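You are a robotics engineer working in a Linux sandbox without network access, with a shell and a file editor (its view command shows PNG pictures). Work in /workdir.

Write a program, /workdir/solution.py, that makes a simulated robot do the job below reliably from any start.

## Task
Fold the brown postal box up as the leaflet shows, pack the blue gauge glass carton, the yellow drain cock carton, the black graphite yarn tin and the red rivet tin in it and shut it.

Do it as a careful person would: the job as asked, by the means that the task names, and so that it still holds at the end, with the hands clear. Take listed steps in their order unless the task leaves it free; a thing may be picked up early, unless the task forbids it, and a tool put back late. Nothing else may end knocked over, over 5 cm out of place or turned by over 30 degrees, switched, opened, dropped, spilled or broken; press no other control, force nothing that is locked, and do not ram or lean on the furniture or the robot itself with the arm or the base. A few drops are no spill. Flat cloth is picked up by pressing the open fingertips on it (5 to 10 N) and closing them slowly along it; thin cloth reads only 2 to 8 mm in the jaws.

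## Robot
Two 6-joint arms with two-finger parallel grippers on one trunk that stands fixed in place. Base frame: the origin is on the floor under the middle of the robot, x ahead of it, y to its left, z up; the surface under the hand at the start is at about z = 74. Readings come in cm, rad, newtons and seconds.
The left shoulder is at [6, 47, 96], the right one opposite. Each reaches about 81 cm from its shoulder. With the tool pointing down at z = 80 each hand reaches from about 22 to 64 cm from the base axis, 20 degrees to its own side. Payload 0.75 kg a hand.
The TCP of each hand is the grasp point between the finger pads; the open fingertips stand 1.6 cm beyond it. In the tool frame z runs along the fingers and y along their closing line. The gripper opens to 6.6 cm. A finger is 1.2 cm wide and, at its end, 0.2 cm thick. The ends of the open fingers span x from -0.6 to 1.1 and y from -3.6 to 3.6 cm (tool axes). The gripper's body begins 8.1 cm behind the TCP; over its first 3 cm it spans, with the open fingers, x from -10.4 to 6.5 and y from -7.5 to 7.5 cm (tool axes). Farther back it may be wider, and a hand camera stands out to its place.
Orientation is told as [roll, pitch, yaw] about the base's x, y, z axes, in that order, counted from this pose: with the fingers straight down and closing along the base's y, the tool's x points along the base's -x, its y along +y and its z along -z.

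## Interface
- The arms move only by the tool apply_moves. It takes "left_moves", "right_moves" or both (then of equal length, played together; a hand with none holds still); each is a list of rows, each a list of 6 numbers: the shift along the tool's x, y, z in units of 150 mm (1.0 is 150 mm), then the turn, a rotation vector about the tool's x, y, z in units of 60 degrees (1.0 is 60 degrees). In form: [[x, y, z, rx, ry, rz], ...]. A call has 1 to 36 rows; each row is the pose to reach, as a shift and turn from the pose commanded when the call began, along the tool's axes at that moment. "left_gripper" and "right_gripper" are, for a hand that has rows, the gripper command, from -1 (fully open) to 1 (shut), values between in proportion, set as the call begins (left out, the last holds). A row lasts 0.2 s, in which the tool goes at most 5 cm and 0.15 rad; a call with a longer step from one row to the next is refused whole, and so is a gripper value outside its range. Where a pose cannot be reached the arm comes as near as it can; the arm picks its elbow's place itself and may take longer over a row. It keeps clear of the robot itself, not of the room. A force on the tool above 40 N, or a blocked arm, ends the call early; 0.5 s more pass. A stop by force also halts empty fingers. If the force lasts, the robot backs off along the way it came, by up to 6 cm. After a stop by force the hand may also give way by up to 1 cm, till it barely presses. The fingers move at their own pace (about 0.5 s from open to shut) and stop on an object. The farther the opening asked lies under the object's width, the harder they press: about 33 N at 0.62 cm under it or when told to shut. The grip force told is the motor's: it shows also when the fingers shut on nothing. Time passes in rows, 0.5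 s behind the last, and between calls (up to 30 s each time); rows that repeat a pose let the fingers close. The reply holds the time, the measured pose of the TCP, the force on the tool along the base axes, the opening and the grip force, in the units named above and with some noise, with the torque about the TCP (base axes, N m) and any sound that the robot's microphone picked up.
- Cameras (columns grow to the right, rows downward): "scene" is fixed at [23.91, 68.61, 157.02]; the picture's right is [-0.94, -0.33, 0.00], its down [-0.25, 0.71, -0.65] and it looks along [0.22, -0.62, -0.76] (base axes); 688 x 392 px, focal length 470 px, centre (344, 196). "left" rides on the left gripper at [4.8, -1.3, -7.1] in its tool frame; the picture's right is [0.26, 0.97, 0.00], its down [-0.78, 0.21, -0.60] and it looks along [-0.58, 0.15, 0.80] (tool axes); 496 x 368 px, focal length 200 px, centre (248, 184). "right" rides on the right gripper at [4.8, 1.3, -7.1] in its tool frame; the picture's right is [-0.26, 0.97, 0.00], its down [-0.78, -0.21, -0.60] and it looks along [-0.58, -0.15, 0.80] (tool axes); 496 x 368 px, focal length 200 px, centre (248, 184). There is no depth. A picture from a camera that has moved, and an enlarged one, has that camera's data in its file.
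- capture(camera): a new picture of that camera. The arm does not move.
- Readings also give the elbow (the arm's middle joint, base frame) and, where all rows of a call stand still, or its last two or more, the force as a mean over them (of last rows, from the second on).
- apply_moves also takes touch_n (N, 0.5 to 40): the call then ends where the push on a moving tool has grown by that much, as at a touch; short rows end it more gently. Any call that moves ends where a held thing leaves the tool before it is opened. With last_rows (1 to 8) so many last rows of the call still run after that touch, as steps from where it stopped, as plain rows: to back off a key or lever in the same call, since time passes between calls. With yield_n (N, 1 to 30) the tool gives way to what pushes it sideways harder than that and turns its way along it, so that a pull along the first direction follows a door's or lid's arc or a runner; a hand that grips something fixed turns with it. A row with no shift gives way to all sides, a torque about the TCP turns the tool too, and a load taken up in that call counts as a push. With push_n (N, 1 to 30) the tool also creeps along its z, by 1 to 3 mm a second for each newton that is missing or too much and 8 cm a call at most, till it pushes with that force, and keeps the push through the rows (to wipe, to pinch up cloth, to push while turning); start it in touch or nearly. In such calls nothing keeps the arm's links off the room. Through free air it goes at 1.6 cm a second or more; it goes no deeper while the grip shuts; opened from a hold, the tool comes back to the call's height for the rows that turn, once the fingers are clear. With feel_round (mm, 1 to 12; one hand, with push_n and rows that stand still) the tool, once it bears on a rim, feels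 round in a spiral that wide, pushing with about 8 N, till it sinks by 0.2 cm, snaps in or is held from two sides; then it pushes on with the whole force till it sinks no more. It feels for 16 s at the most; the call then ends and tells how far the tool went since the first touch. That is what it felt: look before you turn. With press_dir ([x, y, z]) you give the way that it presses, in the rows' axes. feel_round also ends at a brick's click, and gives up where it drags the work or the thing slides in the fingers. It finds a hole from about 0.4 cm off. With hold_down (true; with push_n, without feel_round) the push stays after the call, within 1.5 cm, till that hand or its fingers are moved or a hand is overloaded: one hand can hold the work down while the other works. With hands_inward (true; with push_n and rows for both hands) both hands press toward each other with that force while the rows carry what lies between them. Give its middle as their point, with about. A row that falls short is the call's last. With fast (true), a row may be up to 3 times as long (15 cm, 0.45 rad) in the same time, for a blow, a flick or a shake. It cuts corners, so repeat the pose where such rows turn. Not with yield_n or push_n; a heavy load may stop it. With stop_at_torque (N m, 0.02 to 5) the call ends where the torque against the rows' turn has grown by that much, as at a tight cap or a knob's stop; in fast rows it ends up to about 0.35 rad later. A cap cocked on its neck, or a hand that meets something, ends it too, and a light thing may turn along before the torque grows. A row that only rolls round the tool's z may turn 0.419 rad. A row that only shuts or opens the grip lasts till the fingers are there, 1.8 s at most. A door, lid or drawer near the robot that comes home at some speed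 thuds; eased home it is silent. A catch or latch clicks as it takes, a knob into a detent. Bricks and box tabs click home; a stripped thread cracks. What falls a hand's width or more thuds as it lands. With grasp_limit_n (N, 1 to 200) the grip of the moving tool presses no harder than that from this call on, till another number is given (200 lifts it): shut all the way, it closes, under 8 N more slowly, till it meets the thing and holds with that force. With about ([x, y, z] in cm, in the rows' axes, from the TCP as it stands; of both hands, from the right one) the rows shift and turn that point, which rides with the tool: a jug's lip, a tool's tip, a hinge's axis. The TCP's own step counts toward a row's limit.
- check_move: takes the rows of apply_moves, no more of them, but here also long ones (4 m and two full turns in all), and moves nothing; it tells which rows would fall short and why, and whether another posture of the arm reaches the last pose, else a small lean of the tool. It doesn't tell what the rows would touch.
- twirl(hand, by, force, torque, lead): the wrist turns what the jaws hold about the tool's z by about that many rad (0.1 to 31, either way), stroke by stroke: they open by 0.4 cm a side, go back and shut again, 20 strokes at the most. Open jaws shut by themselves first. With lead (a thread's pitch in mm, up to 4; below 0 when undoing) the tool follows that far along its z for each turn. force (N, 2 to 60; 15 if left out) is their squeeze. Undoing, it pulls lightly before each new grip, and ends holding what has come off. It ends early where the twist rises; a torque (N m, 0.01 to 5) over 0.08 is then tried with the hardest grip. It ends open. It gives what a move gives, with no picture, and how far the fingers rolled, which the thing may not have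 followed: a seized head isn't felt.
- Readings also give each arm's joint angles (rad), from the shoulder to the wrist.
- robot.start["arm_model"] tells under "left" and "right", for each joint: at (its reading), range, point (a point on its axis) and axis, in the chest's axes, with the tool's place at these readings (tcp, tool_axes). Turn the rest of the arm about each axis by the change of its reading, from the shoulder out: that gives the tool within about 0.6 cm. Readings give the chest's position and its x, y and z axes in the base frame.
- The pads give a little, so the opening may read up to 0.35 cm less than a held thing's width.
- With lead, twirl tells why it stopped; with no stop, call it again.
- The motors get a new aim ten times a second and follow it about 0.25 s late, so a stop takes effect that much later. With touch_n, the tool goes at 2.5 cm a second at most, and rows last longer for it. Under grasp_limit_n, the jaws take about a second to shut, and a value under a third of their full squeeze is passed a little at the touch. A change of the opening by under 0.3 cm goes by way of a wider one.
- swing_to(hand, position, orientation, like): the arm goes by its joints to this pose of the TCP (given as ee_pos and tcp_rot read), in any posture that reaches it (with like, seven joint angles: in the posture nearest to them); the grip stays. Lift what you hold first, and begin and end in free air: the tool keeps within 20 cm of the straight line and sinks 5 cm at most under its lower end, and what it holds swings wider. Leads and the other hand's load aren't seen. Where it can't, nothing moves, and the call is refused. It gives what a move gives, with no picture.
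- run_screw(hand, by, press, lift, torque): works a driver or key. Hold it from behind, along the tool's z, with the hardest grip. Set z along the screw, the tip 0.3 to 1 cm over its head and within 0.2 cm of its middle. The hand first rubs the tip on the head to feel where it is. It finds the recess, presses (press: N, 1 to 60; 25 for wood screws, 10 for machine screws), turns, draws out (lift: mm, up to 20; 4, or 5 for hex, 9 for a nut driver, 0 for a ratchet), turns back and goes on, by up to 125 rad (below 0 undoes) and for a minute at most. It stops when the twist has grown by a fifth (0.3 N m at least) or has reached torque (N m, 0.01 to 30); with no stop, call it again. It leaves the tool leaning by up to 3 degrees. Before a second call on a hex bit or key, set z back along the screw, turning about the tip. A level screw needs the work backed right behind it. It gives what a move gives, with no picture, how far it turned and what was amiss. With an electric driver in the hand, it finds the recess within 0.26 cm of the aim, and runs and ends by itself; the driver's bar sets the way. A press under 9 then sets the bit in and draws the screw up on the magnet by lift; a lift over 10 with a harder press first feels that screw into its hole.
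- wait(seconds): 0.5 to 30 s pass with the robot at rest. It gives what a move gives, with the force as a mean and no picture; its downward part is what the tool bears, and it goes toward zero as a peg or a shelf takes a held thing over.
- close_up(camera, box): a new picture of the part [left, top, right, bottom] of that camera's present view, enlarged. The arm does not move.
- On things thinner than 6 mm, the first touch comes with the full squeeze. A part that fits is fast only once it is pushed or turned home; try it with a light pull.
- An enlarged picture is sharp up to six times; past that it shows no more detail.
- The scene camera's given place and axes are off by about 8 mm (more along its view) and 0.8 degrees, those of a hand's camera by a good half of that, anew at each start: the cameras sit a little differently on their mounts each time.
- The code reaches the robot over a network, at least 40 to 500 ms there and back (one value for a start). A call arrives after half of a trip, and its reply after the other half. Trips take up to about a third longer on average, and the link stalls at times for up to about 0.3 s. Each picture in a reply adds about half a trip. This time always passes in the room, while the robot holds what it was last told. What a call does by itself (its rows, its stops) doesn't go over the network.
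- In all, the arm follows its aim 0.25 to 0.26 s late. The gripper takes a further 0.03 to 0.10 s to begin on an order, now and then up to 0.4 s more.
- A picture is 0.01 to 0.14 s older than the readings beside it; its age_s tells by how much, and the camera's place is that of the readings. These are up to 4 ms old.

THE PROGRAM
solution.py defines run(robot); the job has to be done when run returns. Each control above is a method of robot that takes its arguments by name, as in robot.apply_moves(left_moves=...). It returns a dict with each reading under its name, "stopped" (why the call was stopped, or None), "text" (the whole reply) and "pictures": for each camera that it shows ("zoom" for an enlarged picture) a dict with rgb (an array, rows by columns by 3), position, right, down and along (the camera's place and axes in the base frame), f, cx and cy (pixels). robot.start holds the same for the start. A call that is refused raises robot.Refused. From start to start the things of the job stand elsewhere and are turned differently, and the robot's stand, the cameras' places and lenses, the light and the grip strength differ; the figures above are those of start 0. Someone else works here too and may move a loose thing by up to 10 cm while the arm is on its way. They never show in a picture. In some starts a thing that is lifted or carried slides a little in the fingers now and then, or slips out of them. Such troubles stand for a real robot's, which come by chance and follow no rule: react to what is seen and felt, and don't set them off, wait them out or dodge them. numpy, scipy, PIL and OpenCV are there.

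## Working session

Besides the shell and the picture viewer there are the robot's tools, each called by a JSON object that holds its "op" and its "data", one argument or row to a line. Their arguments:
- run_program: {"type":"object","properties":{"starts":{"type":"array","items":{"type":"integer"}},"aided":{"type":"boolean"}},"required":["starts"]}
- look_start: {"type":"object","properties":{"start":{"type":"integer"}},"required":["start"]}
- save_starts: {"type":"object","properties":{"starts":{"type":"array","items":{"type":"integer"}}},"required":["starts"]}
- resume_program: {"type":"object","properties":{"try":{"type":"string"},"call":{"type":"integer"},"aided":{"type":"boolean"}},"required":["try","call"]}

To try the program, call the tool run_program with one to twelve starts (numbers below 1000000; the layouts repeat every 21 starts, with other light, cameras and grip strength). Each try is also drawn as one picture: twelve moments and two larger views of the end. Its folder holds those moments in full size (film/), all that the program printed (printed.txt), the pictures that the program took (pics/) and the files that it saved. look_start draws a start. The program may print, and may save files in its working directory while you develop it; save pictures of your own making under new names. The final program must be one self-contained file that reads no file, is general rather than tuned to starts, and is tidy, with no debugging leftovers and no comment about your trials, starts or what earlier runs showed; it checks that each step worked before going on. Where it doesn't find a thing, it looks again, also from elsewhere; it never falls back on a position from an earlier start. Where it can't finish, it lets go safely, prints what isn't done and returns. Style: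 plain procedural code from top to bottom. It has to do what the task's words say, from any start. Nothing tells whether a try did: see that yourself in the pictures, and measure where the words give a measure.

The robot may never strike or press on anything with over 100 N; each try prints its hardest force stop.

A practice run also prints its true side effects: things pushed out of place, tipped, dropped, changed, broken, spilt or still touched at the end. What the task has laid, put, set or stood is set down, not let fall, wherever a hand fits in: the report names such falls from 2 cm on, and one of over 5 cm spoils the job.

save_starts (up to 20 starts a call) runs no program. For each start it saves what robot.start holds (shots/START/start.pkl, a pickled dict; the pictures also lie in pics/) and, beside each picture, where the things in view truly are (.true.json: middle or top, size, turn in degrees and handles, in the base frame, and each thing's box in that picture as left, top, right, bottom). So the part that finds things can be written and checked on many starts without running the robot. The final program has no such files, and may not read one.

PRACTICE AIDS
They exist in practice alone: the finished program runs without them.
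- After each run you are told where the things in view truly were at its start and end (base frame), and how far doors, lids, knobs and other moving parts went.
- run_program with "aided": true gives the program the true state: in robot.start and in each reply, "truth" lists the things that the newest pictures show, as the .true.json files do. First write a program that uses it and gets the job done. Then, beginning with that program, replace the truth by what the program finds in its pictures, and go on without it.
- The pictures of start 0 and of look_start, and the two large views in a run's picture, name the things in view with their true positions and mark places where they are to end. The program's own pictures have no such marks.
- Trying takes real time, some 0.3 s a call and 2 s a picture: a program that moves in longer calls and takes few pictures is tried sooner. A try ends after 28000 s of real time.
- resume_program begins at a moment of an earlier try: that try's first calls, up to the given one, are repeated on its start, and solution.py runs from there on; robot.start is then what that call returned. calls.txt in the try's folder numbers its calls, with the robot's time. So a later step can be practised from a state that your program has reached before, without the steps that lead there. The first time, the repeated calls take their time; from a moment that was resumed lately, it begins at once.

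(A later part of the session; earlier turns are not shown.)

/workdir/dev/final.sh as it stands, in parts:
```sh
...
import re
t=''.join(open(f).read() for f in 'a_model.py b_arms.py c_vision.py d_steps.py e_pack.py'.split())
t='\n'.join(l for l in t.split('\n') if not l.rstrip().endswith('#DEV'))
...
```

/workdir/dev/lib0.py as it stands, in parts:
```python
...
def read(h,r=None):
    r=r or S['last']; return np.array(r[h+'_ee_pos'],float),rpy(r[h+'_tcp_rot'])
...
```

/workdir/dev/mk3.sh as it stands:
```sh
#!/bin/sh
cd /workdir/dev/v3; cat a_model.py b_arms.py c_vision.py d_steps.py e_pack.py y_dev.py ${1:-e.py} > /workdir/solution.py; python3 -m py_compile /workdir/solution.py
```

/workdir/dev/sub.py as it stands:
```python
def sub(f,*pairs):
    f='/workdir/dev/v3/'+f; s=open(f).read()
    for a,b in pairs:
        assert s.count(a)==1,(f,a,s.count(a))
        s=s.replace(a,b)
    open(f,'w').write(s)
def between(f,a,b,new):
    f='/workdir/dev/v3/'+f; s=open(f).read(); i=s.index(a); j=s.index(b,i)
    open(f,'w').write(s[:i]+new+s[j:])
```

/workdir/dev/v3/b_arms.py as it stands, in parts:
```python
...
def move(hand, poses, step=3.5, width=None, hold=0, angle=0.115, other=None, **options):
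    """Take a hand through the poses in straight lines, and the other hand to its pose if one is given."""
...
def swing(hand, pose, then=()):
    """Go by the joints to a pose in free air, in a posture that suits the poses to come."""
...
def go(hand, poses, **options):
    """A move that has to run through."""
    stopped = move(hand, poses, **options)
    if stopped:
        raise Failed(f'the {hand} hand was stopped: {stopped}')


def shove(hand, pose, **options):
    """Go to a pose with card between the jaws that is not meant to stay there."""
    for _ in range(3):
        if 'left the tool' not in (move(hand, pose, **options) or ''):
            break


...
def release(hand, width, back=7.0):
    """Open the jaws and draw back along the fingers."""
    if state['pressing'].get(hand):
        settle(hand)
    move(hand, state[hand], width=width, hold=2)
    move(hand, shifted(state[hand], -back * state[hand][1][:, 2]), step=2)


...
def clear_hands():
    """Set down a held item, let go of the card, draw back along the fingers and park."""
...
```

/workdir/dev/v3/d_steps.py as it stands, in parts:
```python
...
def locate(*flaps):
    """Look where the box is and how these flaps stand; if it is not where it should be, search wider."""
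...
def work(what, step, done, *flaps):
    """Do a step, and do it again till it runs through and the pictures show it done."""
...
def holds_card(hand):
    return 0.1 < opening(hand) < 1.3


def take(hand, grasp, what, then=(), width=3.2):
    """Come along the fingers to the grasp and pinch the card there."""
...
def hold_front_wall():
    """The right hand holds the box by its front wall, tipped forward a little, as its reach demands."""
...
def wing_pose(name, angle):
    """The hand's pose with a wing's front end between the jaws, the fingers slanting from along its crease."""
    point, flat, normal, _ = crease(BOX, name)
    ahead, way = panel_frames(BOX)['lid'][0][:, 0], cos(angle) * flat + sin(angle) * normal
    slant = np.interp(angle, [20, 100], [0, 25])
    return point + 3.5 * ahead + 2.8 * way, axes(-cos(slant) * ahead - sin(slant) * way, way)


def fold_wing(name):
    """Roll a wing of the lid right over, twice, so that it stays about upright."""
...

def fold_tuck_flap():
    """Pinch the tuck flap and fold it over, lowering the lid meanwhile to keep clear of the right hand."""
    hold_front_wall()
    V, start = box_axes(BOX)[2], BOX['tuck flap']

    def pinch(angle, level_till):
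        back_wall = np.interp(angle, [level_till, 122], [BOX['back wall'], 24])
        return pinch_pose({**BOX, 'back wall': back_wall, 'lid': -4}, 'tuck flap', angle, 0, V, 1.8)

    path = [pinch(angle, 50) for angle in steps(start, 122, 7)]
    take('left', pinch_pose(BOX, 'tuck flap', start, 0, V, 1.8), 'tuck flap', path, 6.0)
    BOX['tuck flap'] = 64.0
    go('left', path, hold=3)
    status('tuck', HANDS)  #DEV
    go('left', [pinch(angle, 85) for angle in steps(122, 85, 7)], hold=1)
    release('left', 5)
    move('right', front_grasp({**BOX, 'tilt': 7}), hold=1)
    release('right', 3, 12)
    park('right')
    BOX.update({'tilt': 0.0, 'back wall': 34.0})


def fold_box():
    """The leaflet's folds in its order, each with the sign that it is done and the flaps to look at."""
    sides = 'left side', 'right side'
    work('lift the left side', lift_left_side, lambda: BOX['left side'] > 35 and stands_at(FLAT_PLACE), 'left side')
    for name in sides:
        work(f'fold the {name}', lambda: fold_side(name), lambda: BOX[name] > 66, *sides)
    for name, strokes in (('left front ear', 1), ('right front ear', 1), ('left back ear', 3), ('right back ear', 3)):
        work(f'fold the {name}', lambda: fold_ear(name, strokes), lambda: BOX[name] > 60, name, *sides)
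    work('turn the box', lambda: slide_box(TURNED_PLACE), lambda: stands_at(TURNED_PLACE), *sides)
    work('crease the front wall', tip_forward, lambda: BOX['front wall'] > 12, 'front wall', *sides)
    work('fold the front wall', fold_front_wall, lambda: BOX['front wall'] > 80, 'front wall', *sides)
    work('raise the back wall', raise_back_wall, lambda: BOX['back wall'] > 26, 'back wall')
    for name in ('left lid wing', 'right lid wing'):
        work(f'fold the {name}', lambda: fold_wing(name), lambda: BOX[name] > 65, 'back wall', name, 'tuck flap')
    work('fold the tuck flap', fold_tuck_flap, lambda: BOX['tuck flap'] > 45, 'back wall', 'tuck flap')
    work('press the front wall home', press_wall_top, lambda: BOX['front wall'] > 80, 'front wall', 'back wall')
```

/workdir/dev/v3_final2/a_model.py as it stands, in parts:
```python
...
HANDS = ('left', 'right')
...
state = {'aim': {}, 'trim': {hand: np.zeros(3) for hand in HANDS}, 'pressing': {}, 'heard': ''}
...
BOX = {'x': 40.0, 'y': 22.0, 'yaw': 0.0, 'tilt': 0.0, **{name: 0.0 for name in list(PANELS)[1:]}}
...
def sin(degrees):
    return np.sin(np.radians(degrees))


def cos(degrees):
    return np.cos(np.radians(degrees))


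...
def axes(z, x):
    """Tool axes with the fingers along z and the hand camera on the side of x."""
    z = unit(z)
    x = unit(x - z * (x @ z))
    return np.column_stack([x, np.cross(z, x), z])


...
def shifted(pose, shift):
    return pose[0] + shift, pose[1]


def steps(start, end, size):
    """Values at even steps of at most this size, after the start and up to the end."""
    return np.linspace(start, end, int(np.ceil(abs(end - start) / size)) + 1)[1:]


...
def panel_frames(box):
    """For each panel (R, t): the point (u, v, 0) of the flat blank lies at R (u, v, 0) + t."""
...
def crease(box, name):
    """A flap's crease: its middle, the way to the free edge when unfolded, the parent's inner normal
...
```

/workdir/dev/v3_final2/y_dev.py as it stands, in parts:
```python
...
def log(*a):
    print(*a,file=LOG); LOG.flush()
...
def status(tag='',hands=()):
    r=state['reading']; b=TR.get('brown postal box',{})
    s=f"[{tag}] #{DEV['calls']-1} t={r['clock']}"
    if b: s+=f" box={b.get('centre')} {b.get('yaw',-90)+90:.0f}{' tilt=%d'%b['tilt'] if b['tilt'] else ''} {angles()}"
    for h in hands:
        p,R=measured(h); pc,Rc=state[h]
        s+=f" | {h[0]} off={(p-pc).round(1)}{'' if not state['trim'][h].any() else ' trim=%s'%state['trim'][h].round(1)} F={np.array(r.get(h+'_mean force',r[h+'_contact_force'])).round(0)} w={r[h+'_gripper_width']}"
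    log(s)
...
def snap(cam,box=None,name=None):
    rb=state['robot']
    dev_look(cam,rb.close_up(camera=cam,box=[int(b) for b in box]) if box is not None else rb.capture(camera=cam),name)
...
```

{"op": "resume_program", "data": {
  "try": "121_start46",
  "call": 271,
  "aided": true
}}

```text
start 46: the program ran to its end; ended at 527 s after 19 calls; force stops 0; side effects: post box front is still touched; post box inner is still touched; picture: runs/122_start46/film.png
truly, at the start (base frame, cm): brown postal box middle [35.3, 18.3, 74.1], turned -125.0 degrees; blue gauge glass carton middle [42.8, -12.4, 76.0], turned -88.0 degrees; brown postal box inside top [35.5, 18.2, 74.3], turned -125.0 degrees; yellow drain cock carton middle [31.1, -12.4, 76.0], turned -88.0 degrees; black graphite yarn tin middle [43.1, -21.6, 75.9], turned -88.0 degrees; red rivet tin middle [31.4, -21.6, 75.9], turned -88.0 degrees; brown postal box right side middle [28.2, 8.0, 74.1], turned to 0.0 degrees (shut 90.0, open 0.0); order board middle [36.7, -16.4, 74.5], turned -88.0 degrees; brown postal box front wall middle [27.0, 24.0, 74.1], turned to -0.0 degrees (shut 90.0, open 0.0); brown postal box back wall middle [43.6, 12.6, 74.1], turned to -0.0 degrees (shut 90.0, open 0.0); brown postal box right back ear middle [36.4, 2.3, 74.1], turned to 0.0 degrees (shut 90.0, open 0.0); brown postal box right front ear middle [19.8, 13.8, 74.1], turned to -0.0 degrees (shut 90.0, open 0.0); brown postal box wall top middle [24.8, 25.6, 74.1], turned to -0.0 degrees (shut 90.0, open 0.0); brown postal box inner wall middle [22.6, 27.1, 74.1], turned to -0.0 degrees (shut 90.0, open 0.0); brown postal box left side middle [42.5, 28.7, 74.1], turned to 0.0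 degrees (shut 90.0, open 0.0); brown postal box left back ear middle [50.7, 23.0, 74.1], turned to 0.0 degrees (shut 90.0, open 0.0)
truly, at the end (base frame, cm): brown postal box middle [38.9, 15.5, 75.7], turned -1.0 degrees; blue gauge glass carton middle [42.8, -12.4, 76.0], turned -88.0 degrees; brown postal box inside top [38.9, 15.6, 75.8], turned -1.0 degrees; black graphite yarn tin middle [43.1, -21.6, 75.9], turned -88.0 degrees; brown postal box left front ear middle [31.6, 7.9, 76.6], turned to 89.6 degrees (shut 90.0, open 0.0); brown postal box inner wall middle [38.8, 8.1, 76.9], turned to 100.0 degrees (shut 90.0, open 0.0); brown postal box front wall middle [38.8, 7.5, 76.6], turned to 89.6 degrees (shut 90.0, open 0.0); brown postal box wall top middle [38.8, 7.4, 79.1], turned to 80.4 degrees (shut 90.0, open 0.0); brown postal box right lid wing middle [48.9, 32.0, 85.7], turned to 80.3 degrees (shut 90.0, open 0.0); brown postal box lid middle [39.0, 32.8, 83.9], turned to -2.6 degrees (shut 90.0, open 0.0); brown postal box left side middle [28.7, 15.1, 77.9], turned to 89.8 degrees (shut 90.0, open 0.0); brown postal box lid flap middle [39.0, 40.6, 88.7], turned to -9.4 degrees (shut 90.0, open 0.0); brown postal box left back ear middle [31.4, 22.3, 79.3], turned to 90.5 degrees (shut 90.0, open 0.0); brown postal box right back ear middle [46.4, 22.1, 79.5], turned to 90.1 degrees (shut 90.0, open 0.0); brown postal box back wall middle [38.9, 25.0, 78.5], turned to 25.5 degrees (shut 90.0, open 0.0); brown postal box right side middle [49.0, 14.9, 78.1], turned to 88.8 degrees (shut 90.0, open 0.0)
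truly, parts that move: brown postal box right side turns from 90 (shut) to 0 (open) degrees: 0 at the start, -0.1 to 141.5 on the way, 88.8 at the end; brown postal box front wall turns from 90 (shut) to 0 (open) degrees: -0 at the start, -1.6 to 91.4 on the way, 89.6 at the end; brown postal box back wall turns from 90 (shut) to 0 (open) degrees: -0 at the start, -1.7 to 90.6 on the way, 25.5 at the end; brown postal box right back ear turns from 90 (shut) to 0 (open) degrees: 0 at the start, -9.1 to 155.9 on the way, 90.1 at the end; brown postal box right front ear turns from 90 (shut) to 0 (open) degrees: -0 at the start, -9.1 to 156.8 on the way, 89.6 at the end; brown postal box wall top turns from 90 (shut) to 0 (open) degrees: -0 at the start, -1.6 to 97.1 on the way, 80.4 at the end; brown postal box inner wall turns from 90 (shut) to 0 (open) degrees: -0 at the start, -1.3 to 110.4 on the way, 100 at the end; brown postal box left side turns from 90 (shut) to 0 (open) degrees: 0 at the start, 0 to 141.5 on the way, 89.8 at the end
```

```bash
cd /workdir; sed 's/ls=90 //; s/lfe=90 //; s/rfe=90 //' runs/122_start46/log.txt | cut -c1-220; cd runs/122_start46; python3 -c "
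import cv2,numpy as np
n=[['w_taken','w_l100','w_l130','w_l150'],['w_s60','w_s100','w_s130','w_s150']]
cv2.imwrite('/tmp/m.png',np.vstack([np.hstack([cv2.resize(cv2.imread(k+'.png'),(496,340)) for k in r]) for r in n]))"
```

```text
resumed 502.8 503.2
[taken] #275 t=510.8 box=[38.8, 15.5, 75.5] 89 tilt=10 lbe=90 fw=90 wt=80 iw=100 tf=-2 | l off=[-0.1  0.1 -0.1] F=[3. 1. 4.] w=0.18 | r off=[-0.1  0.1 -0.1] F=[-2. -3.  3.] w=0.84
[at 60] #278 t=515.7 box=[38.8, 15.5, 75.5] 89 tilt=10 lbe=90 fw=90 wt=81 iw=100 lid=5 rlw=58 tf=-2 | l off=[ 0.1 -0.2  0. ] F=[ 9. -1. -3.] w=0.18 | r off=[-0.1  0.2 -0.1] F=[-2. -2.  2.] w=0.84
[at 100] #281 t=519.6 box=[38.7, 15.5, 75.4] 90 tilt=9 lbe=90 fw=90 wt=80 iw=100 lid=8 rlw=99 tf=-2 | l off=[-0.2 -0.5  0. ] F=[11. -4.  0.] w=0.18 | r off=[-0.1  0.2 -0.1] F=[-1. -1.  2.] w=0.85
[at 130] #284 t=522.1 box=[38.8, 15.5, 75.4] 89 tilt=9 lbe=90 fw=90 wt=80 iw=100 lid=6 rlw=129 tf=-2 | l off=[-0.3 -0.3 -0. ] F=[10. -4. -1.] w=0.18 | r off=[-0.1  0.1 -0.1] F=[-1. -1.  3.] w=0.85
[at 150] #287 t=524.8 box=[39.0, 15.4, 75.6] 89 tilt=10 lbe=90 fw=90 wt=80 iw=100 rlw=145 tf=-29 | l off=[-0.1  0.2 -0.2] F=[12. -2. -3.] w=0.2 | r off=[-0.   0.1 -0.1] F=[-1. -2.  4.] w=0.84
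[at 165] #290 t=526.9 box=[38.9, 15.5, 75.7] 89 tilt=11 lbe=90 fw=90 wt=80 iw=100 lid=-3 rlw=80 tf=-9 | l off=[0.1 0.2 0.4] F=[ 3. -0.  2.] w=0.02 | r off=[-0.   0.1 -0. ] F=[-1. -1.  2.] w=0.83
end 526.9 real=501
```

View /tmp/m.png

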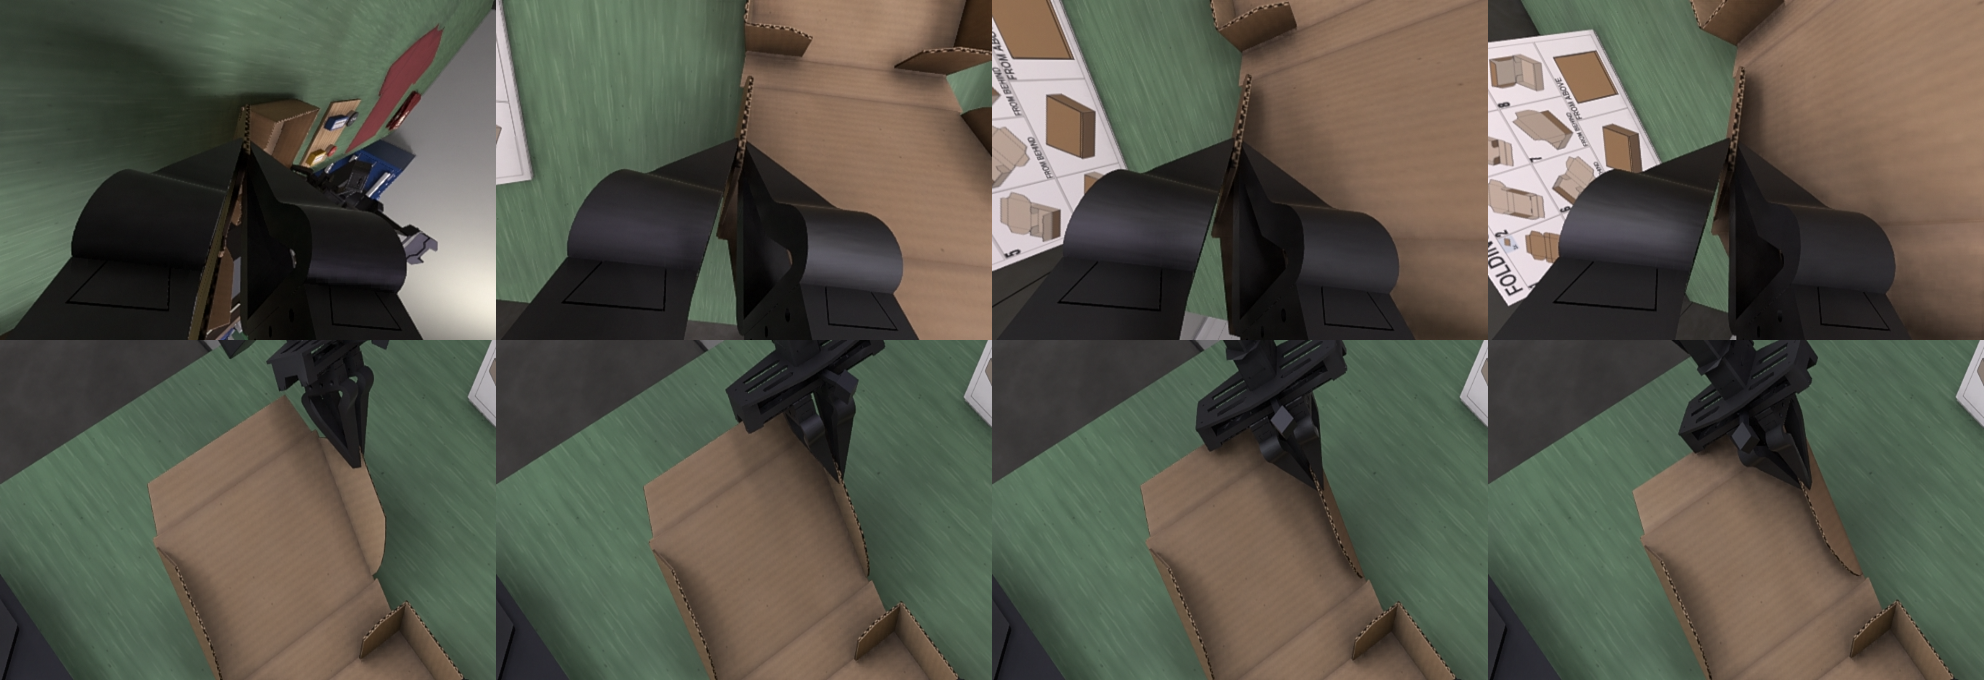

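```bash
cd /workdir; cat > dev/v3/e.py <<'EOF'
RESUME='/workdir/runs/121_start46'
def pinch_wing(name,width):
    hold_front_wall()
    _, flat, normal, _ = crease(BOX, name)
    outside = shifted(wing_pose(name, 0), 0.6 * normal + 0.3 * flat)
    inside = shifted(outside, -5.6 * flat)
    swing('left', shifted(outside, -9 * outside[1][:, 2]), [outside, inside])
    go('left', [outside, inside], step=1.3, width=4.2, hold=1)
    snap('left',name=f'p_in{width}'); status('inside',HANDS)
    shove('left', inside, width=width, hold=6)
    snap('left',name=f'p_shut{width}'); status('shut',HANDS)
    move('left', inside, width=4.2, hold=2)
    go('left', outside, step=1.5)
    release('left', 4.2, 8)
    BOX[name]=87.0
def body(robot):
    name='right lid wing'
    try: fold_wing(name)
    except Failed as e:
        log('FAILED',e); clear_hands(); BOX['tilt']=0.0
    locate('back wall', name, 'tuck flap')
    for width in (2.0,1.5,1.0):
        pinch_wing(name,width)
        locate('back wall', name, 'tuck flap')
    name='left lid wing'
    pinch_wing(name,1.5)
    locate('back wall', name, 'tuck flap')
EOF
sh dev/mk3.sh
```

```text
(no output)
```

{"op": "resume_program", "data": {
  "try": "121_start46",
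  "call": 271,
  "aided": true
}}

```text
start 46: the program ran to its end; ended at 613 s after 65 calls; force stops 0; side effects: post box front is still touched; post box inner is still touched; picture: runs/123_start46/film.png
truly, at the start (base frame, cm): brown postal box middle [35.3, 18.3, 74.1], turned -125.0 degrees; blue gauge glass carton middle [42.8, -12.4, 76.0], turned -88.0 degrees; brown postal box inside top [35.5, 18.2, 74.3], turned -125.0 degrees; yellow drain cock carton middle [31.1, -12.4, 76.0], turned -88.0 degrees; black graphite yarn tin middle [43.1, -21.6, 75.9], turned -88.0 degrees; red rivet tin middle [31.4, -21.6, 75.9], turned -88.0 degrees; brown postal box right side middle [28.2, 8.0, 74.1], turned to 0.0 degrees (shut 90.0, open 0.0); order board middle [36.7, -16.4, 74.5], turned -88.0 degrees; brown postal box front wall middle [27.0, 24.0, 74.1], turned to -0.0 degrees (shut 90.0, open 0.0); brown postal box back wall middle [43.6, 12.6, 74.1], turned to -0.0 degrees (shut 90.0, open 0.0); brown postal box right back ear middle [36.4, 2.3, 74.1], turned to 0.0 degrees (shut 90.0, open 0.0); brown postal box right front ear middle [19.8, 13.8, 74.1], turned to -0.0 degrees (shut 90.0, open 0.0); brown postal box wall top middle [24.8, 25.6, 74.1], turned to -0.0 degrees (shut 90.0, open 0.0); brown postal box inner wall middle [22.6, 27.1, 74.1], turned to -0.0 degrees (shut 90.0, open 0.0); brown postal box left side middle [42.5, 28.7, 74.1], turned to 0.0 degrees (shut 90.0, open 0.0); brown postal box left back ear middle [50.7, 23.0, 74.1], turned to 0.0 degrees (shut 90.0, open 0.0)
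truly, at the end (base frame, cm): brown postal box middle [39.2, 15.3, 75.6], turned -1.0 degrees; blue gauge glass carton middle [42.8, -12.4, 76.0], turned -88.0 degrees; brown postal box inside top [39.2, 15.4, 75.8], turned -1.0 degrees; yellow drain cock carton middle [31.1, -12.4, 76.0], turned -88.0 degrees; black graphite yarn tin middle [43.1, -21.6, 75.9], turned -88.0 degrees; brown postal box left front ear middle [31.9, 7.8, 76.6], turned to 89.6 degrees (shut 90.0, open 0.0); brown postal box inner wall middle [39.1, 7.9, 76.8], turned to 100.0 degrees (shut 90.0, open 0.0); brown postal box front wall middle [39.1, 7.3, 76.5], turned to 89.6 degrees (shut 90.0, open 0.0); brown postal box wall top middle [39.1, 7.1, 79.0], turned to 80.5 degrees (shut 90.0, open 0.0); brown postal box left side middle [29.1, 15.0, 78.0], turned to 89.7 degrees (shut 90.0, open 0.0); brown postal box left back ear middle [31.9, 22.1, 79.4], turned to 90.5 degrees (shut 90.0, open 0.0); brown postal box right side middle [49.4, 14.6, 78.0], turned to 88.7 degrees (shut 90.0, open 0.0); brown postal box back wall middle [39.4, 24.6, 78.7], turned to 30.7 degrees (shut 90.0, open 0.0); brown postal box right back ear middle [46.9, 21.8, 79.4], turned to 90.1 degrees (shut 90.0, open 0.0); brown postal box left lid wing middle [29.7, 31.0, 86.5], turned to 86.7 degrees (shut 90.0, open 0.0); order board middle [36.7, -16.4, 74.5], turned -88.0 degrees
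truly, parts that move: brown postal box right side turns from 90 (shut) to 0 (open) degrees: 0 at the start, 0 to 88.8 on the way, 88.7 at the end; brown postal box front wall turns from 90 (shut) to 0 (open) degrees: -0 at the start, -0 to 89.9 on the way, 89.6 at the end; brown postal box back wall turns from 90 (shut) to 0 (open) degrees: -0 at the start, -0 to 37.3 on the way, 30.7 at the end; brown postal box right back ear turns from 90 (shut) to 0 (open) degrees: 0 at the start, 0 to 90.2 on the way, 90.1 at the end; brown postal box right front ear turns from 90 (shut) to 0 (open) degrees: -0 at the start, -0 to -0 on the way, -0 at the end; brown postal box wall top turns from 90 (shut) to 0 (open) degrees: -0 at the start, -0 to 80.5 on the way, 80.5 at the end; brown postal box inner wall turns from 90 (shut) to 0 (open) degrees: -0 at the start, -0 to 100.6 on the way, 100 at the end; brown postal box left side turns from 90 (shut) to 0 (open) degrees: 0 at the start, 0 to 89.9 on the way, 89.7 at the end
```

```bash
cd /workdir; sed 's/ls=90 //; s/lfe=90 //; s/rfe=90 //' runs/123_start46/log.txt | cut -c1-220
```

```text
resumed 502.8 503.2
[right lid wing] #277 t=527.7 box=[39.1, 15.3, 75.8] 89 tilt=12 lbe=90 rbe=90 fw=90 wt=80 iw=100 bw=32 lid=-5 rlw=150 tf=-24 | l off=[0.1 0.5 0. ] F=[ 5. -0.  1.] w=0.43 | r off=[ 0.1  0.  -0. ] F=[-1. -2.  5.] w=0.83
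   seen#50 38.8 15.4 89.5 201/2 err=-0.2,-0.0,-0.5 bw=34/34 rlw=89/87 tf=-4/-0 tilt=10
[inside] #287 t=545.2 box=[37.9, 15.9, 75.5] 94 tilt=10 lbe=90 rbe=90 fw=90 wt=80 iw=100 rlw=115 | l off=[ 0.2  0.3 -0. ] F=[14.  1. -4.] w=4.18 | r off=[-0.4  0.3 -0.1] F=[-0. -1.  2.] w=0.84
[shut] #289 t=547.7 box=[37.9, 15.9, 75.5] 94 tilt=10 lbe=90 rbe=90 fw=90 wt=80 iw=100 rlw=118 | l off=[ 0.1  0.4 -0. ] F=[10.  1. -4.] w=2.03 | r off=[-0.4  0.3 -0.1] F=[-1. -1.  3.] w=0.85
   seen#54 37.9 15.9 92.4 215/2 err=-0.2,-0.0,-0.6 bw=36/36 rlw=87/87 tf=-4/-0 tilt=11
[inside] #300 t=563.4 box=[37.3, 16.2, 75.5] 96 tilt=10 lbe=90 rbe=90 fw=90 wt=80 iw=100 rlw=122 | l off=[ 0.2  0.2 -0.1] F=[14.  1. -2.] w=4.18 | r off=[-0.7  0.4 -0.1] F=[-2. -0.  3.] w=0.84
[shut] #302 t=565.9 box=[37.4, 16.2, 75.5] 96 tilt=10 lbe=90 rbe=90 fw=90 wt=80 iw=100 lid=-2 rlw=138 | l off=[ 0.2  0.3 -0.2] F=[ 9.  1. -1.] w=1.61 | r off=[-0.7  0.4 -0.1] F=[-1. -0.  3.] w=0.84
   seen#58 37.7 16.1 92.7 207/2 err=-0.2,-0.1,-0.3 bw=34/34 rlw=87/87 tf=-4/-0 tilt=11
[inside] #313 t=581.6 box=[37.3, 16.2, 75.5] 96 tilt=10 lbe=90 rbe=90 fw=90 wt=80 iw=100 rlw=125 | l off=[ 0.1  0.1 -0.1] F=[13.  2. -4.] w=4.19 | r off=[-0.7  0.5 -0.1] F=[-0.  0.  2.] w=0.84
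[shut] #315 t=584.0 box=[37.4, 16.2, 75.5] 96 tilt=11 lbe=90 rbe=90 fw=90 wt=80 iw=100 lid=-3 rlw=154 | l off=[ 0.1  0.2 -0.1] F=[ 9.  1. -1.] w=1.12 | r off=[-0.7  0.5 -0.1] F=[-1. -0.  3.] w=0.84
   seen#62 37.7 16.1 92.4 208/2 err=-0.2,0.0,-0.6 bw=30/31 rlw=89/90 tf=-4/-0 tilt=11
[inside] #326 t=599.8 box=[39.4, 15.2, 75.6] 88 tilt=11 rs=89 lbe=90 fw=90 wt=80 iw=100 llw=101 | l off=[-0.2  0.2 -0.1] F=[-8. -1.  1.] w=4.2 | r off=[ 0.3 -0.  -0.1] F=[ 0. -0.  2.] w=0.85
[shut] #328 t=602.3 box=[39.4, 15.2, 75.6] 88 tilt=11 rs=89 lbe=90 fw=90 wt=80 iw=100 llw=107 | l off=[-0.1  0.2 -0.1] F=[-7. -1.  2.] w=1.55 | r off=[ 0.3 -0.1 -0.1] F=[ 0. -0.  2.] w=0.85
   seen#66 39.0 15.4 88.2 198/1 err=-0.2,-0.0,-0.8 bw=30/31 llw=87/87 tf=-4/-0 tilt=11
end 612.5 real=128
```

```bash
cd /workdir; cat > dev/v3/e.py <<'EOF'
RESUME='/workdir/runs/121_start46'
def wing_pose(name, angle, depth=2.8):
    point, flat, normal, _ = crease(BOX, name)
    ahead, way = panel_frames(BOX)['lid'][0][:, 0], cos(angle) * flat + sin(angle) * normal
    slant = np.interp(angle, [20, 100], [0, 25])
    return point + 3.5 * ahead + depth * way, axes(-cos(slant) * ahead - sin(slant) * way, way)
def fw(name,depth,top):
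    hold_front_wall()
    path = [wing_pose(name, angle, depth) for angle in steps(BOX[name], top, 7)]
    take('left', wing_pose(name, BOX[name], depth), name, path, 6.0)
    snap('left',name=f't{depth}_{top}')
    BOX.update({name: 80.0, 'tuck flap': -4.0})
    go('left', path, hold=3)
    snap('left',name=f'e{depth}_{top}')
    status(f'{depth} {top}', HANDS)
    go('left', [wing_pose(name, angle, depth) for angle in steps(top, 92, 7)], hold=1)
    release('left', 3.5, 8)
def body(robot):
    name='right lid wing'
    fw(name,2.8,135)
    clear_hands(); BOX['tilt']=0.0
    locate('back wall', name, 'tuck flap')
    for depth in (2.4,2.8,3.2,3.6):
        try: fw(name,depth,165)
        except Failed as e:
            log('FAILED',e); clear_hands(); BOX['tilt']=0.0
        locate('back wall', name, 'tuck flap')
EOF
sh dev/mk3.sh
```

```text
(no output)
```

{"op": "resume_program", "data": {
  "try": "121_start46",
  "call": 271,
  "aided": true
}}

```text
start 46: the program crashed; ended at 603 s after 54 calls; force stops 0; side effects: post box front is still touched; post box inner is still touched; picture: runs/124_start46/film.png
truly, at the start (base frame, cm): brown postal box middle [35.3, 18.3, 74.1], turned -125.0 degrees; blue gauge glass carton middle [42.8, -12.4, 76.0], turned -88.0 degrees; brown postal box inside top [35.5, 18.2, 74.3], turned -125.0 degrees; yellow drain cock carton middle [31.1, -12.4, 76.0], turned -88.0 degrees; black graphite yarn tin middle [43.1, -21.6, 75.9], turned -88.0 degrees; red rivet tin middle [31.4, -21.6, 75.9], turned -88.0 degrees; brown postal box right side middle [28.2, 8.0, 74.1], turned to 0.0 degrees (shut 90.0, open 0.0); order board middle [36.7, -16.4, 74.5], turned -88.0 degrees; brown postal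 box front wall middle [27.0, 24.0, 74.1], turned to -0.0 degrees (shut 90.0, open 0.0); brown postal box back wall middle [43.6, 12.6, 74.1], turned to -0.0 degrees (shut 90.0, open 0.0); brown postal box right back ear middle [36.4, 2.3, 74.1], turned to 0.0 degrees (shut 90.0, open 0.0); brown postal box right front ear middle [19.8, 13.8, 74.1], turned to -0.0 degrees (shut 90.0, open 0.0); brown postal box wall top middle [24.8, 25.6, 74.1], turned to -0.0 degrees (shut 90.0, open 0.0); brown postal box inner wall middle [22.6, 27.1, 74.1], turned to -0.0 degrees (shut 90.0, open 0.0); brown postal box left side middle [42.5, 28.7, 74.1], turned to 0.0 degrees (shut 90.0, open 0.0); brown postal box left back ear middle [50.7, 23.0, 74.1], turned to 0.0 degrees (shut 90.0, open 0.0)
truly, at the end (base frame, cm): brown postal box middle [38.6, 15.9, 76.6], turned -2.0 degrees; blue gauge glass carton middle [42.8, -12.4, 76.0], turned -88.0 degrees; brown postal box inside top [38.6, 16.0, 76.7], turned -2.0 degrees; yellow drain cock carton middle [31.1, -12.4, 76.0], turned -88.0 degrees; black graphite yarn tin middle [43.1, -21.6, 75.9], turned -88.0 degrees; brown postal box left front ear middle [31.0, 8.5, 76.8], turned to 89.6 degrees (shut 90.0, open 0.0); brown postal box inner wall middle [38.2, 8.5, 77.6], turned to 98.0 degrees (shut 90.0, open 0.0); brown postal box front wall middle [38.2, 7.9, 77.4], turned to 89.6 degrees (shut 90.0, open 0.0); brown postal box wall top middle [38.0, 7.7, 79.8], turned to 82.5 degrees (shut 90.0, open 0.0); brown postal box left side middle [28.2, 15.8, 78.0], turned to 89.7 degrees (shut 90.0, open 0.0); brown postal box left back ear middle [31.0, 22.8, 79.7], turned to 90.2 degrees (shut 90.0, open 0.0); brown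 postal box right side middle [48.5, 15.1, 79.8], turned to 88.9 degrees (shut 90.0, open 0.0); brown postal box back wall middle [38.6, 25.3, 79.6], turned to 26.4 degrees (shut 90.0, open 0.0); brown postal box right back ear middle [45.9, 22.3, 81.1], turned to 89.9 degrees (shut 90.0, open 0.0); brown postal box left lid wing middle [28.4, 32.6, 85.9], turned to 86.5 degrees (shut 90.0, open 0.0); order board middle [36.7, -16.4, 74.5], turned -88.0 degrees
truly, parts that move: brown postal box right side turns from 90 (shut) to 0 (open) degrees: 0 at the start, 0 to 88.9 on the way, 88.9 at the end; brown postal box front wall turns from 90 (shut) to 0 (open) degrees: -0 at the start, -0 to 90 on the way, 89.6 at the end; brown postal box back wall turns from 90 (shut) to 0 (open) degrees: -0 at the start, -0 to 37.3 on the way, 26.4 at the end; brown postal box right back ear turns from 90 (shut) to 0 (open) degrees: 0 at the start, 0 to 90.2 on the way, 89.9 at the end; brown postal box right front ear turns from 90 (shut) to 0 (open) degrees: -0 at the start, -0 to -0 on the way, -0 at the end; brown postal box wall top turns from 90 (shut) to 0 (open) degrees: -0 at the start, -0 to 82.5 on the way, 82.5 at the end; brown postal box inner wall turns from 90 (shut) to 0 (open) degrees: -0 at the start, -0 to 100.3 on the way, 98 at the end; brown postal box left side turns from 90 (shut) to 0 (open) degrees: 0 at the start, 0 to 89.9 on the way, 89.7 at the end
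Traceback (most recent call last):
  File "solution.py", line 1833, in run
    body(robot)
    ~~~~^^^^^^^
  File "solution.py", line 1863, in body
    locate('back wall', name, 'tuck flap')
    ~~~~~~^^^^^^^^^^^^^^^^^^^^^^^^^^^^^^^^
  File "solution.py", line 899, in locate
    raise Failed('the box was not found')
<run_path>.Failed: the box was not found
```

```bash
cd /workdir; sed 's/ls=90 //; s/lfe=90 //; s/rfe=90 //' runs/124_start46/log.txt | cut -c1-220
```

```text
resumed 502.8 503.2
[2.8 135] #278 t=520.8 box=[38.8, 15.5, 75.4] 89 tilt=10 rs=89 lbe=90 rbe=90 fw=90 wt=80 iw=100 bw=33 lid=5 rlw=133 tf=-7 | l off=[-0.2 -0.2 -0.1] F=[10. -3. -2.] w=0.18 | r off=[-0.1  0.1 -0.1] F=[-1. -1.  2.] w=0.84
   seen#52 37.6 10.7 91.6 280/1 err=-0.2,-0.1,-0.4 bw=30/31 rlw=70/70 tf=-4/-6
  !! short left [0.82 1.51 0.1 ] 11deg goal [45.9  34.77 88.29] #299
[2.4 165] #300 t=558.0 box=[38.8, 15.7, 77.0] 88 tilt=15 rs=89 lbe=90 rbe=90 fw=90 wt=81 iw=100 bw=22 lid=-11 rlw=134 tf=-19 | l off=[0.8 1.5 0.1] F=[6. 0. 4.] w=0.57 | r off=[-0.2  0.5  0.5] F=[-3. -3. 10.] w=0.85
   seen#56 38.5 15.9 89.7 109/51 err=-0.3,0.1,1.7 bw=30/29 rlw=78/77 tf=-4/-6 tilt=12
   seen#57 38.5 16.1 89.8 158/60 err=-0.3,0.2,0.8 bw=30/29 rlw=78/77 tf=-4/-6 tilt=12
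  !! short left [0.67 1.04 0.22] 12deg goal [45.62 35.28 88.36] #314
[2.8 165] #315 t=586.9 box=[38.6, 16.0, 77.4] 88 tilt=16 rs=89 lbe=90 rbe=90 fw=90 wt=82 iw=98 bw=17 lid=-8 rlw=132 tf=-17 | l off=[0.7 1.  0.2] F=[ 6. -3.  4.] w=0.6 | r off=[-0.4  0.7  0.6] F=[-4. -4.  9.] w=0.85
   seen#61 38.3 16.2 89.7 112/73 err=-0.4,0.1,1.7 bw=28/26 rlw=76/78 tf=-4/-2 tilt=13
   seen#62 38.3 16.2 89.5 156/96 err=-0.3,0.1,1.5 bw=28/26 rlw=76/78 tf=-4/-2 tilt=13
end 600.8 real=111
```

```bash
cd /workdir/runs/124_start46; python3 -c "
import cv2,numpy as np
n=[['t2.8_135','t2.4_165','t2.8_165'],['e2.8_135','e2.4_165','e2.8_165']]
cv2.imwrite('/tmp/m.png',np.vstack([np.hstack([cv2.imread(k+'.png') for k in r]) for r in n]))"
```

```text
(no output)
```

View /tmp/m.png

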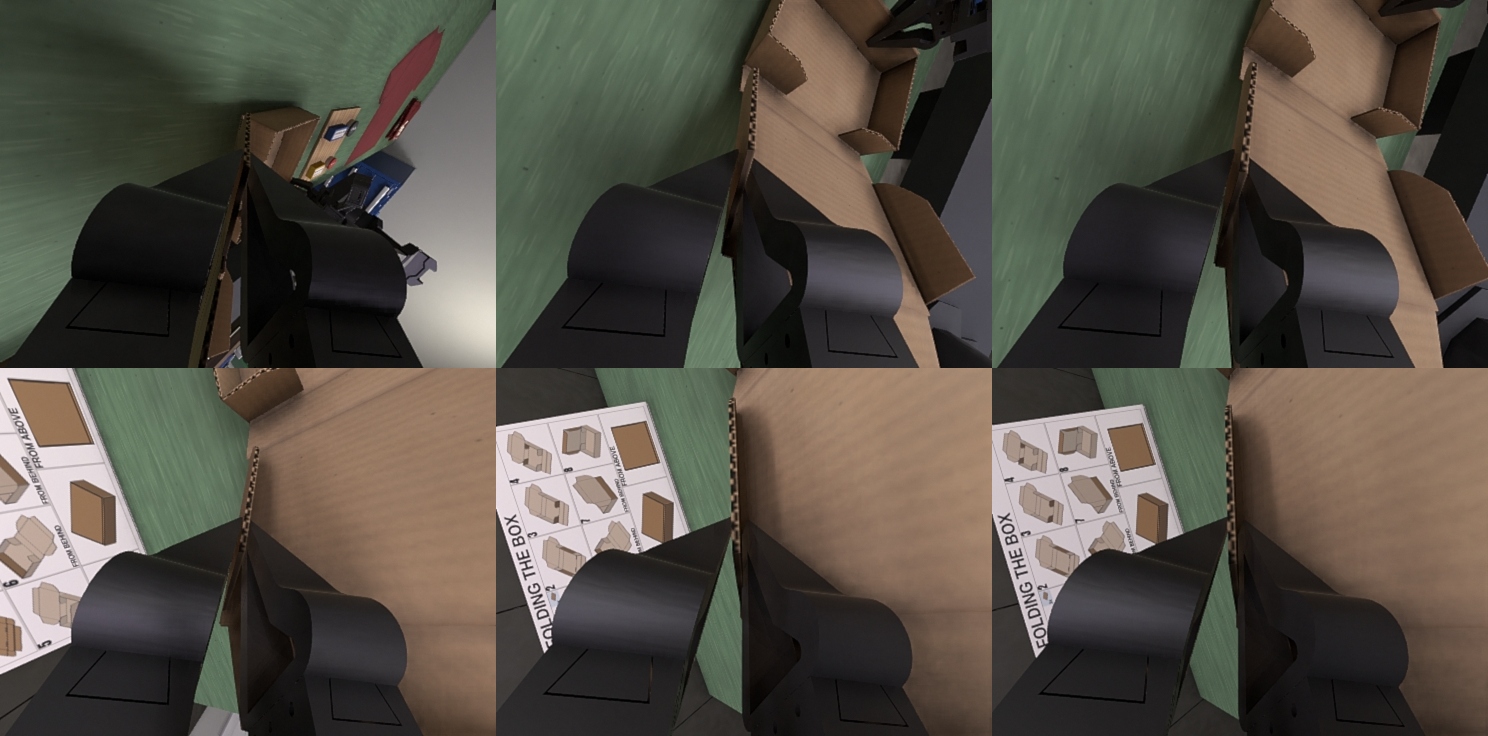

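```bash
cd /workdir; python3 - <<'EOF'
exec(open('/workdir/dev/sub.py').read())
between('d_steps.py','def wing_pose(','def fold_tuck_flap(','''def wing_pose(name, angle, depth):
    """The hand's pose with a wing's front end between the jaws, depth cm from its crease,
    the fingers slanting from along that."""
    point, flat, normal, _ = crease(BOX, name)
    ahead, way = panel_frames(BOX)['lid'][0][:, 0], cos(angle) * flat + sin(angle) * normal
    slant = np.interp(angle, [20, 100], [0, 25])
    return point + 3.5 * ahead + depth * way, axes(-cos(slant) * ahead - sin(slant) * way, way)


def fold_wing(name, depth):
    """Roll a wing of the lid right over, twice, so that it stays upright. One that has been folded before
    is laid flat and gripped anew, for only there is the depth of the grip known well."""
    def stroke(start, end):
        return [wing_pose(name, angle, depth) for angle in steps(start, end, 7)]

    hold_front_wall()
    start = BOX[name]
    take('left', wing_pose(name, start, depth), name, stroke(start, 0) + stroke(0, 165), 6.0)
    BOX.update({name: 80.0, 'tuck flap': -4.0})
    if start > 20:
        go('left', stroke(start, 0), hold=1)
        move('left', state['left'], width=1.4, hold=3)
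        shove('left', state['left'], width=0, hold=3)
        snap('left', name=f'regrip{depth}')  #DEV
    go('left', stroke(0, 153), hold=3)
    status(name, HANDS)  #DEV
    move('left', stroke(153, 100) + stroke(100, 165), hold=3)  # at the very end the wing may slip out
    status(name, HANDS)  #DEV
    if holds_card('left'):
        move('left', stroke(165, 92), hold=1)
    release('left', 3.5, 8)


''')
sub('d_steps.py',("""        work(f'fold the {name}', lambda: fold_wing(name), lambda: BOX[name] > 65, 'back wall', name, 'tuck flap')
""","""        depths = iter((2.8, 2.6, 3.1, 2.4))
        work(f'fold the {name}', lambda: fold_wing(name, next(depths)), lambda: BOX[name] > 81,
             'back wall', name, 'tuck flap')
"""))
EOF
grep -n "def steps" -A5 dev/v3/a_model.py; grep -n "def fit_box" -B2 -A32 dev/v3/c_vision.py; grep -n "def search_flap" -A16 dev/v3/c_vision.py;  grep -n "def refine" -A26 dev/v3/c_vision.py
```

```text
147:def steps(start, end, size):
148-    """Values at even steps of at most this size, after the start and up to the end."""
149-    return np.linspace(start, end, int(np.ceil(abs(end - start) / size)) + 1)[1:]
150-
151-
152-def box_axes(box):
240-
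241-
242:def fit_box(views, flaps, distance, degrees):
243-    """The box's place, within this distance and turn, and the angles of these flaps."""
244-    box = search_flaps(search_place(BOX, views, distance, degrees), views, flaps)
245-    box = search_flaps(refine(box, views, flaps)[0], views, flaps)
246-    return refine(box, views, reaches=(0.5,))[0]
247-
248-
249-def align_view(box, view):
250-    """Match a picture of an uncalibrated camera to the flat blank."""
251-    shifts = np.arange(-50, 51, 2.5)
252-    shifts = np.stack(np.meshgrid(shifts, shifts), axis=-1).reshape(-1, 1, 2)
253-    best = (-1, np.zeros(6))
254-    for roll in np.radians([-7, -3.5, 0, 3.5, 7]):
255-        _, pixels, across, _ = silhouette(box, placed(view, np.array([0, 0, 0, 0, 0, roll])))
256-        score = np.sum(sample(view['card'], pixels - 3 * across + shifts)
257-                       * sample(view['bench'], pixels + 4 * across + shifts), axis=1)
258-        if score.max() > best[0]:
259-            right, down = shifts[score.argmax(), 0] / view['f'] / 1.2
260-            best = score.max(), np.array([0, 0, 0, down, -right, roll])
261-    errors = best[1]
262-    for reach in (14, 8, 4, 3):
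263-        matches = match_edges(box, placed(view, errors), reach)
264-        errors = fit(lambda x: edge_misses(box, placed(view, x), matches), errors,
265-                     np.array([1.5, 1.5, 1.5, 0.06, 0.06, 0.06]), reach / 4, np.zeros(6))
266-    return matches
267-
268-
269-def fit_errors(box, views):
270-    """Find the errors of cameras and arms, and the flat blank's place, from these views of it.
271-    Returns the box and, for each view, how many edge points agree."""
272-    cameras = sorted({view['camera'] for view in views})
273-    ends = np.cumsum([3] + [len(ERROR_SPREAD[camera]) for camera in cameras])
274-    spread = np.concatenate([[3, 3, 4]] + [ERROR_SPREAD[camera] for camera in cameras])
228:def search_flaps(box, views, flaps):
229-    """Each flap at the angle that fits the views best; where they tell little it stays as expected."""
230-    if 'lid' in flaps:
231-        guesses = [with_values(box, ('back wall', 'lid', 'tuck flap'), angles) for angles in LID_STANDS]
232-        box = max(guesses, key=lambda guess: covered(guess, views))
233-    for name in flaps:
234-        for fine in (False, True):
235-            angles = box[name] + np.arange(-4, 5, 2) if fine else np.r_[BOX[name], -18:103:8]
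236-            scores = [covered({**box, name: angle}, views) - 0.45 * min(abs(angle - BOX[name]), 20)
237-                      for angle in angles]
238-            box = {**box, name: float(angles[np.argmax(scores)])}
239-    return box
240-
241-
242-def fit_box(views, flaps, distance, degrees):
243-    """The box's place, within this distance and turn, and the angles of these flaps."""
244-    box = search_flaps(search_place(BOX, views, distance, degrees), views, flaps)
183:def refine(box, views, flaps=(), reaches=(1.5, 0.7, 0.4)):
184-    """Fit the box's place, and the angles of these flaps, to the edges in the views.
185-    Returns the box and the number of edge points that agree."""
186-    names = ['x', 'y', 'yaw', *flaps]
187-    first, spread = np.array([box[name] for name in names]), np.array([2.0, 2.0, 5.0] + [12.0] * len(flaps))
188-    for reach in reaches:
189-        pixels = [max(3, reach * view['f'] / np.linalg.norm(box_point(box, 0, 0) - view['eye'])) for view in views]
190-        matches = [match_edges(box, view, size) for view, size in zip(views, pixels)]
191-
192-        def misses(values):
193-            guess = with_values(box, names, values)
194-            return np.concatenate([edge_misses(guess, view, match) for view, match in zip(views, matches)])
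195-
196-        values = fit(misses, [box[name] for name in names], spread, 2.5 * reach, first, rounds=3)
197-        box = with_values(box, names, values)
198-    return box, int(np.sum(np.abs(misses(values)) < 1.5))
199-
200-
201-def agreement(box, views):
202-    """How many points of the box's outline the views bear out, and how many they speak against."""
203-    good = bad = 0.0
204-    for view in views:
205-        _, pixels, across, cut = silhouette(box, view)
206-        if len(pixels):
207-            gap = 0.45 * view['f'] / np.linalg.norm(box_point(box, 0, 0) - view['eye']) * across
208-            inside, outside = (pixels - gap)[None], (pixels + gap + cut[:, None] * across)[None]
209-            good += np.sum(sample(view['card'], inside) * sample(view['bench'], outside))
```

```bash
cd /workdir; sed -i "s/BOX.update({name: 80.0, 'tuck flap': -4.0})/BOX.update({name: 86.0, 'tuck flap': -4.0})/" dev/v3/d_steps.py; cat > dev/v3/e.py <<'EOF'
RESUME='/workdir/runs/121_start46'
def fw(name,depth,top):
    hold_front_wall()
    path = [wing_pose(name, angle, depth) for angle in steps(BOX[name], top, 7)]
    take('left', wing_pose(name, BOX[name], depth), name, path, 6.0)
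    BOX.update({name: 86.0, 'tuck flap': -4.0})
    go('left', path, hold=3)
    status(f'{depth} {top}', HANDS)
    go('left', [wing_pose(name, angle, depth) for angle in steps(top, 92, 7)], hold=1)
    release('left', 3.5, 8)
def body(robot):
    name='right lid wing'
    fw(name,2.8,135)
    clear_hands(); BOX['tilt']=0.0
    locate('back wall', name, 'tuck flap')
    depths = iter((2.6, 3.1, 2.4, 2.8))
    work(f'fold the {name}', lambda: fold_wing(name, next(depths)), lambda: BOX[name] > 81, 'back wall', name, 'tuck flap')
    name='left lid wing'
    depths = iter((2.6, 3.1, 2.4, 2.8))
    work(f'fold the {name}', lambda: fold_wing(name, next(depths)), lambda: BOX[name] > 81, 'back wall', name, 'tuck flap')
EOF
sh dev/mk3.sh
```

```text
(no output)
```

{"op": "resume_program", "data": {
  "try": "121_start46",
  "call": 271,
  "aided": true
}}

```text
start 46: the program ran to its end; ended at 685 s after 72 calls; force stops 0; side effects: post box front is still touched; post box inner is still touched; picture: runs/125_start46/film.png
truly, at the start (base frame, cm): brown postal box middle [35.3, 18.3, 74.1], turned -125.0 degrees; blue gauge glass carton middle [42.8, -12.4, 76.0], turned -88.0 degrees; brown postal box inside top [35.5, 18.2, 74.3], turned -125.0 degrees; yellow drain cock carton middle [31.1, -12.4, 76.0], turned -88.0 degrees; black graphite yarn tin middle [43.1, -21.6, 75.9], turned -88.0 degrees; red rivet tin middle [31.4, -21.6, 75.9], turned -88.0 degrees; brown postal box right side middle [28.2, 8.0, 74.1], turned to 0.0 degrees (shut 90.0, open 0.0); order board middle [36.7, -16.4, 74.5], turned -88.0 degrees; brown postal box front wall middle [27.0, 24.0, 74.1], turned to -0.0 degrees (shut 90.0, open 0.0); brown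 postal box back wall middle [43.6, 12.6, 74.1], turned to -0.0 degrees (shut 90.0, open 0.0); brown postal box right back ear middle [36.4, 2.3, 74.1], turned to 0.0 degrees (shut 90.0, open 0.0); brown postal box right front ear middle [19.8, 13.8, 74.1], turned to -0.0 degrees (shut 90.0, open 0.0); brown postal box wall top middle [24.8, 25.6, 74.1], turned to -0.0 degrees (shut 90.0, open 0.0); brown postal box inner wall middle [22.6, 27.1, 74.1], turned to -0.0 degrees (shut 90.0, open 0.0); brown postal box left side middle [42.5, 28.7, 74.1], turned to 0.0 degrees (shut 90.0, open 0.0); brown postal box left back ear middle [50.7, 23.0, 74.1], turned to 0.0 degrees (shut 90.0, open 0.0)
truly, at the end (base frame, cm): brown postal box middle [39.0, 15.4, 75.6], turned 0.0 degrees; blue gauge glass carton middle [42.8, -12.4, 76.0], turned -88.0 degrees; brown postal box inside top [39.0, 15.6, 75.8], turned 0.0 degrees; yellow drain cock carton middle [31.1, -12.4, 76.0], turned -88.0 degrees; black graphite yarn tin middle [43.1, -21.6, 75.9], turned -88.0 degrees; brown postal box left front ear middle [31.8, 7.8, 76.6], turned to 89.6 degrees (shut 90.0, open 0.0); brown postal box inner wall middle [39.0, 8.1, 76.8], turned to 98.7 degrees (shut 90.0, open 0.0); brown postal box front wall middle [39.0, 7.4, 76.5], turned to 89.6 degrees (shut 90.0, open 0.0); brown postal box wall top middle [39.0, 7.3, 79.0], turned to 81.9 degrees (shut 90.0, open 0.0); brown postal box left side middle [28.8, 15.0, 78.0], turned to 89.5 degrees (shut 90.0, open 0.0); brown postal box left back ear middle [31.5, 22.2, 79.4], turned to 90.2 degrees (shut 90.0, open 0.0); brown postal box right side middle [49.2, 15.0, 78.0], turned to 88.9 degrees (shut 90.0, open 0.0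); brown postal box back wall middle [39.0, 24.8, 78.7], turned to 29.5 degrees (shut 90.0, open 0.0); brown postal box right back ear middle [46.5, 22.1, 79.5], turned to 89.8 degrees (shut 90.0, open 0.0); brown postal box left lid wing middle [29.1, 31.3, 86.3], turned to 81.4 degrees (shut 90.0, open 0.0); order board middle [36.7, -16.4, 74.5], turned -88.0 degrees
truly, parts that move: brown postal box right side turns from 90 (shut) to 0 (open) degrees: 0 at the start, 0 to 88.9 on the way, 88.9 at the end; brown postal box front wall turns from 90 (shut) to 0 (open) degrees: -0 at the start, -0 to 90.1 on the way, 89.6 at the end; brown postal box back wall turns from 90 (shut) to 0 (open) degrees: -0 at the start, -0 to 37.3 on the way, 29.5 at the end; brown postal box right back ear turns from 90 (shut) to 0 (open) degrees: 0 at the start, 0 to 90.2 on the way, 89.8 at the end; brown postal box right front ear turns from 90 (shut) to 0 (open) degrees: -0 at the start, -0 to -0 on the way, -0 at the end; brown postal box wall top turns from 90 (shut) to 0 (open) degrees: -0 at the start, -0 to 82.7 on the way, 81.9 at the end; brown postal box inner wall turns from 90 (shut) to 0 (open) degrees: -0 at the start, -0 to 100.4 on the way, 98.7 at the end; brown postal box left side turns from 90 (shut) to 0 (open) degrees: 0 at the start, 0 to 89.9 on the way, 89.5 at the end
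```

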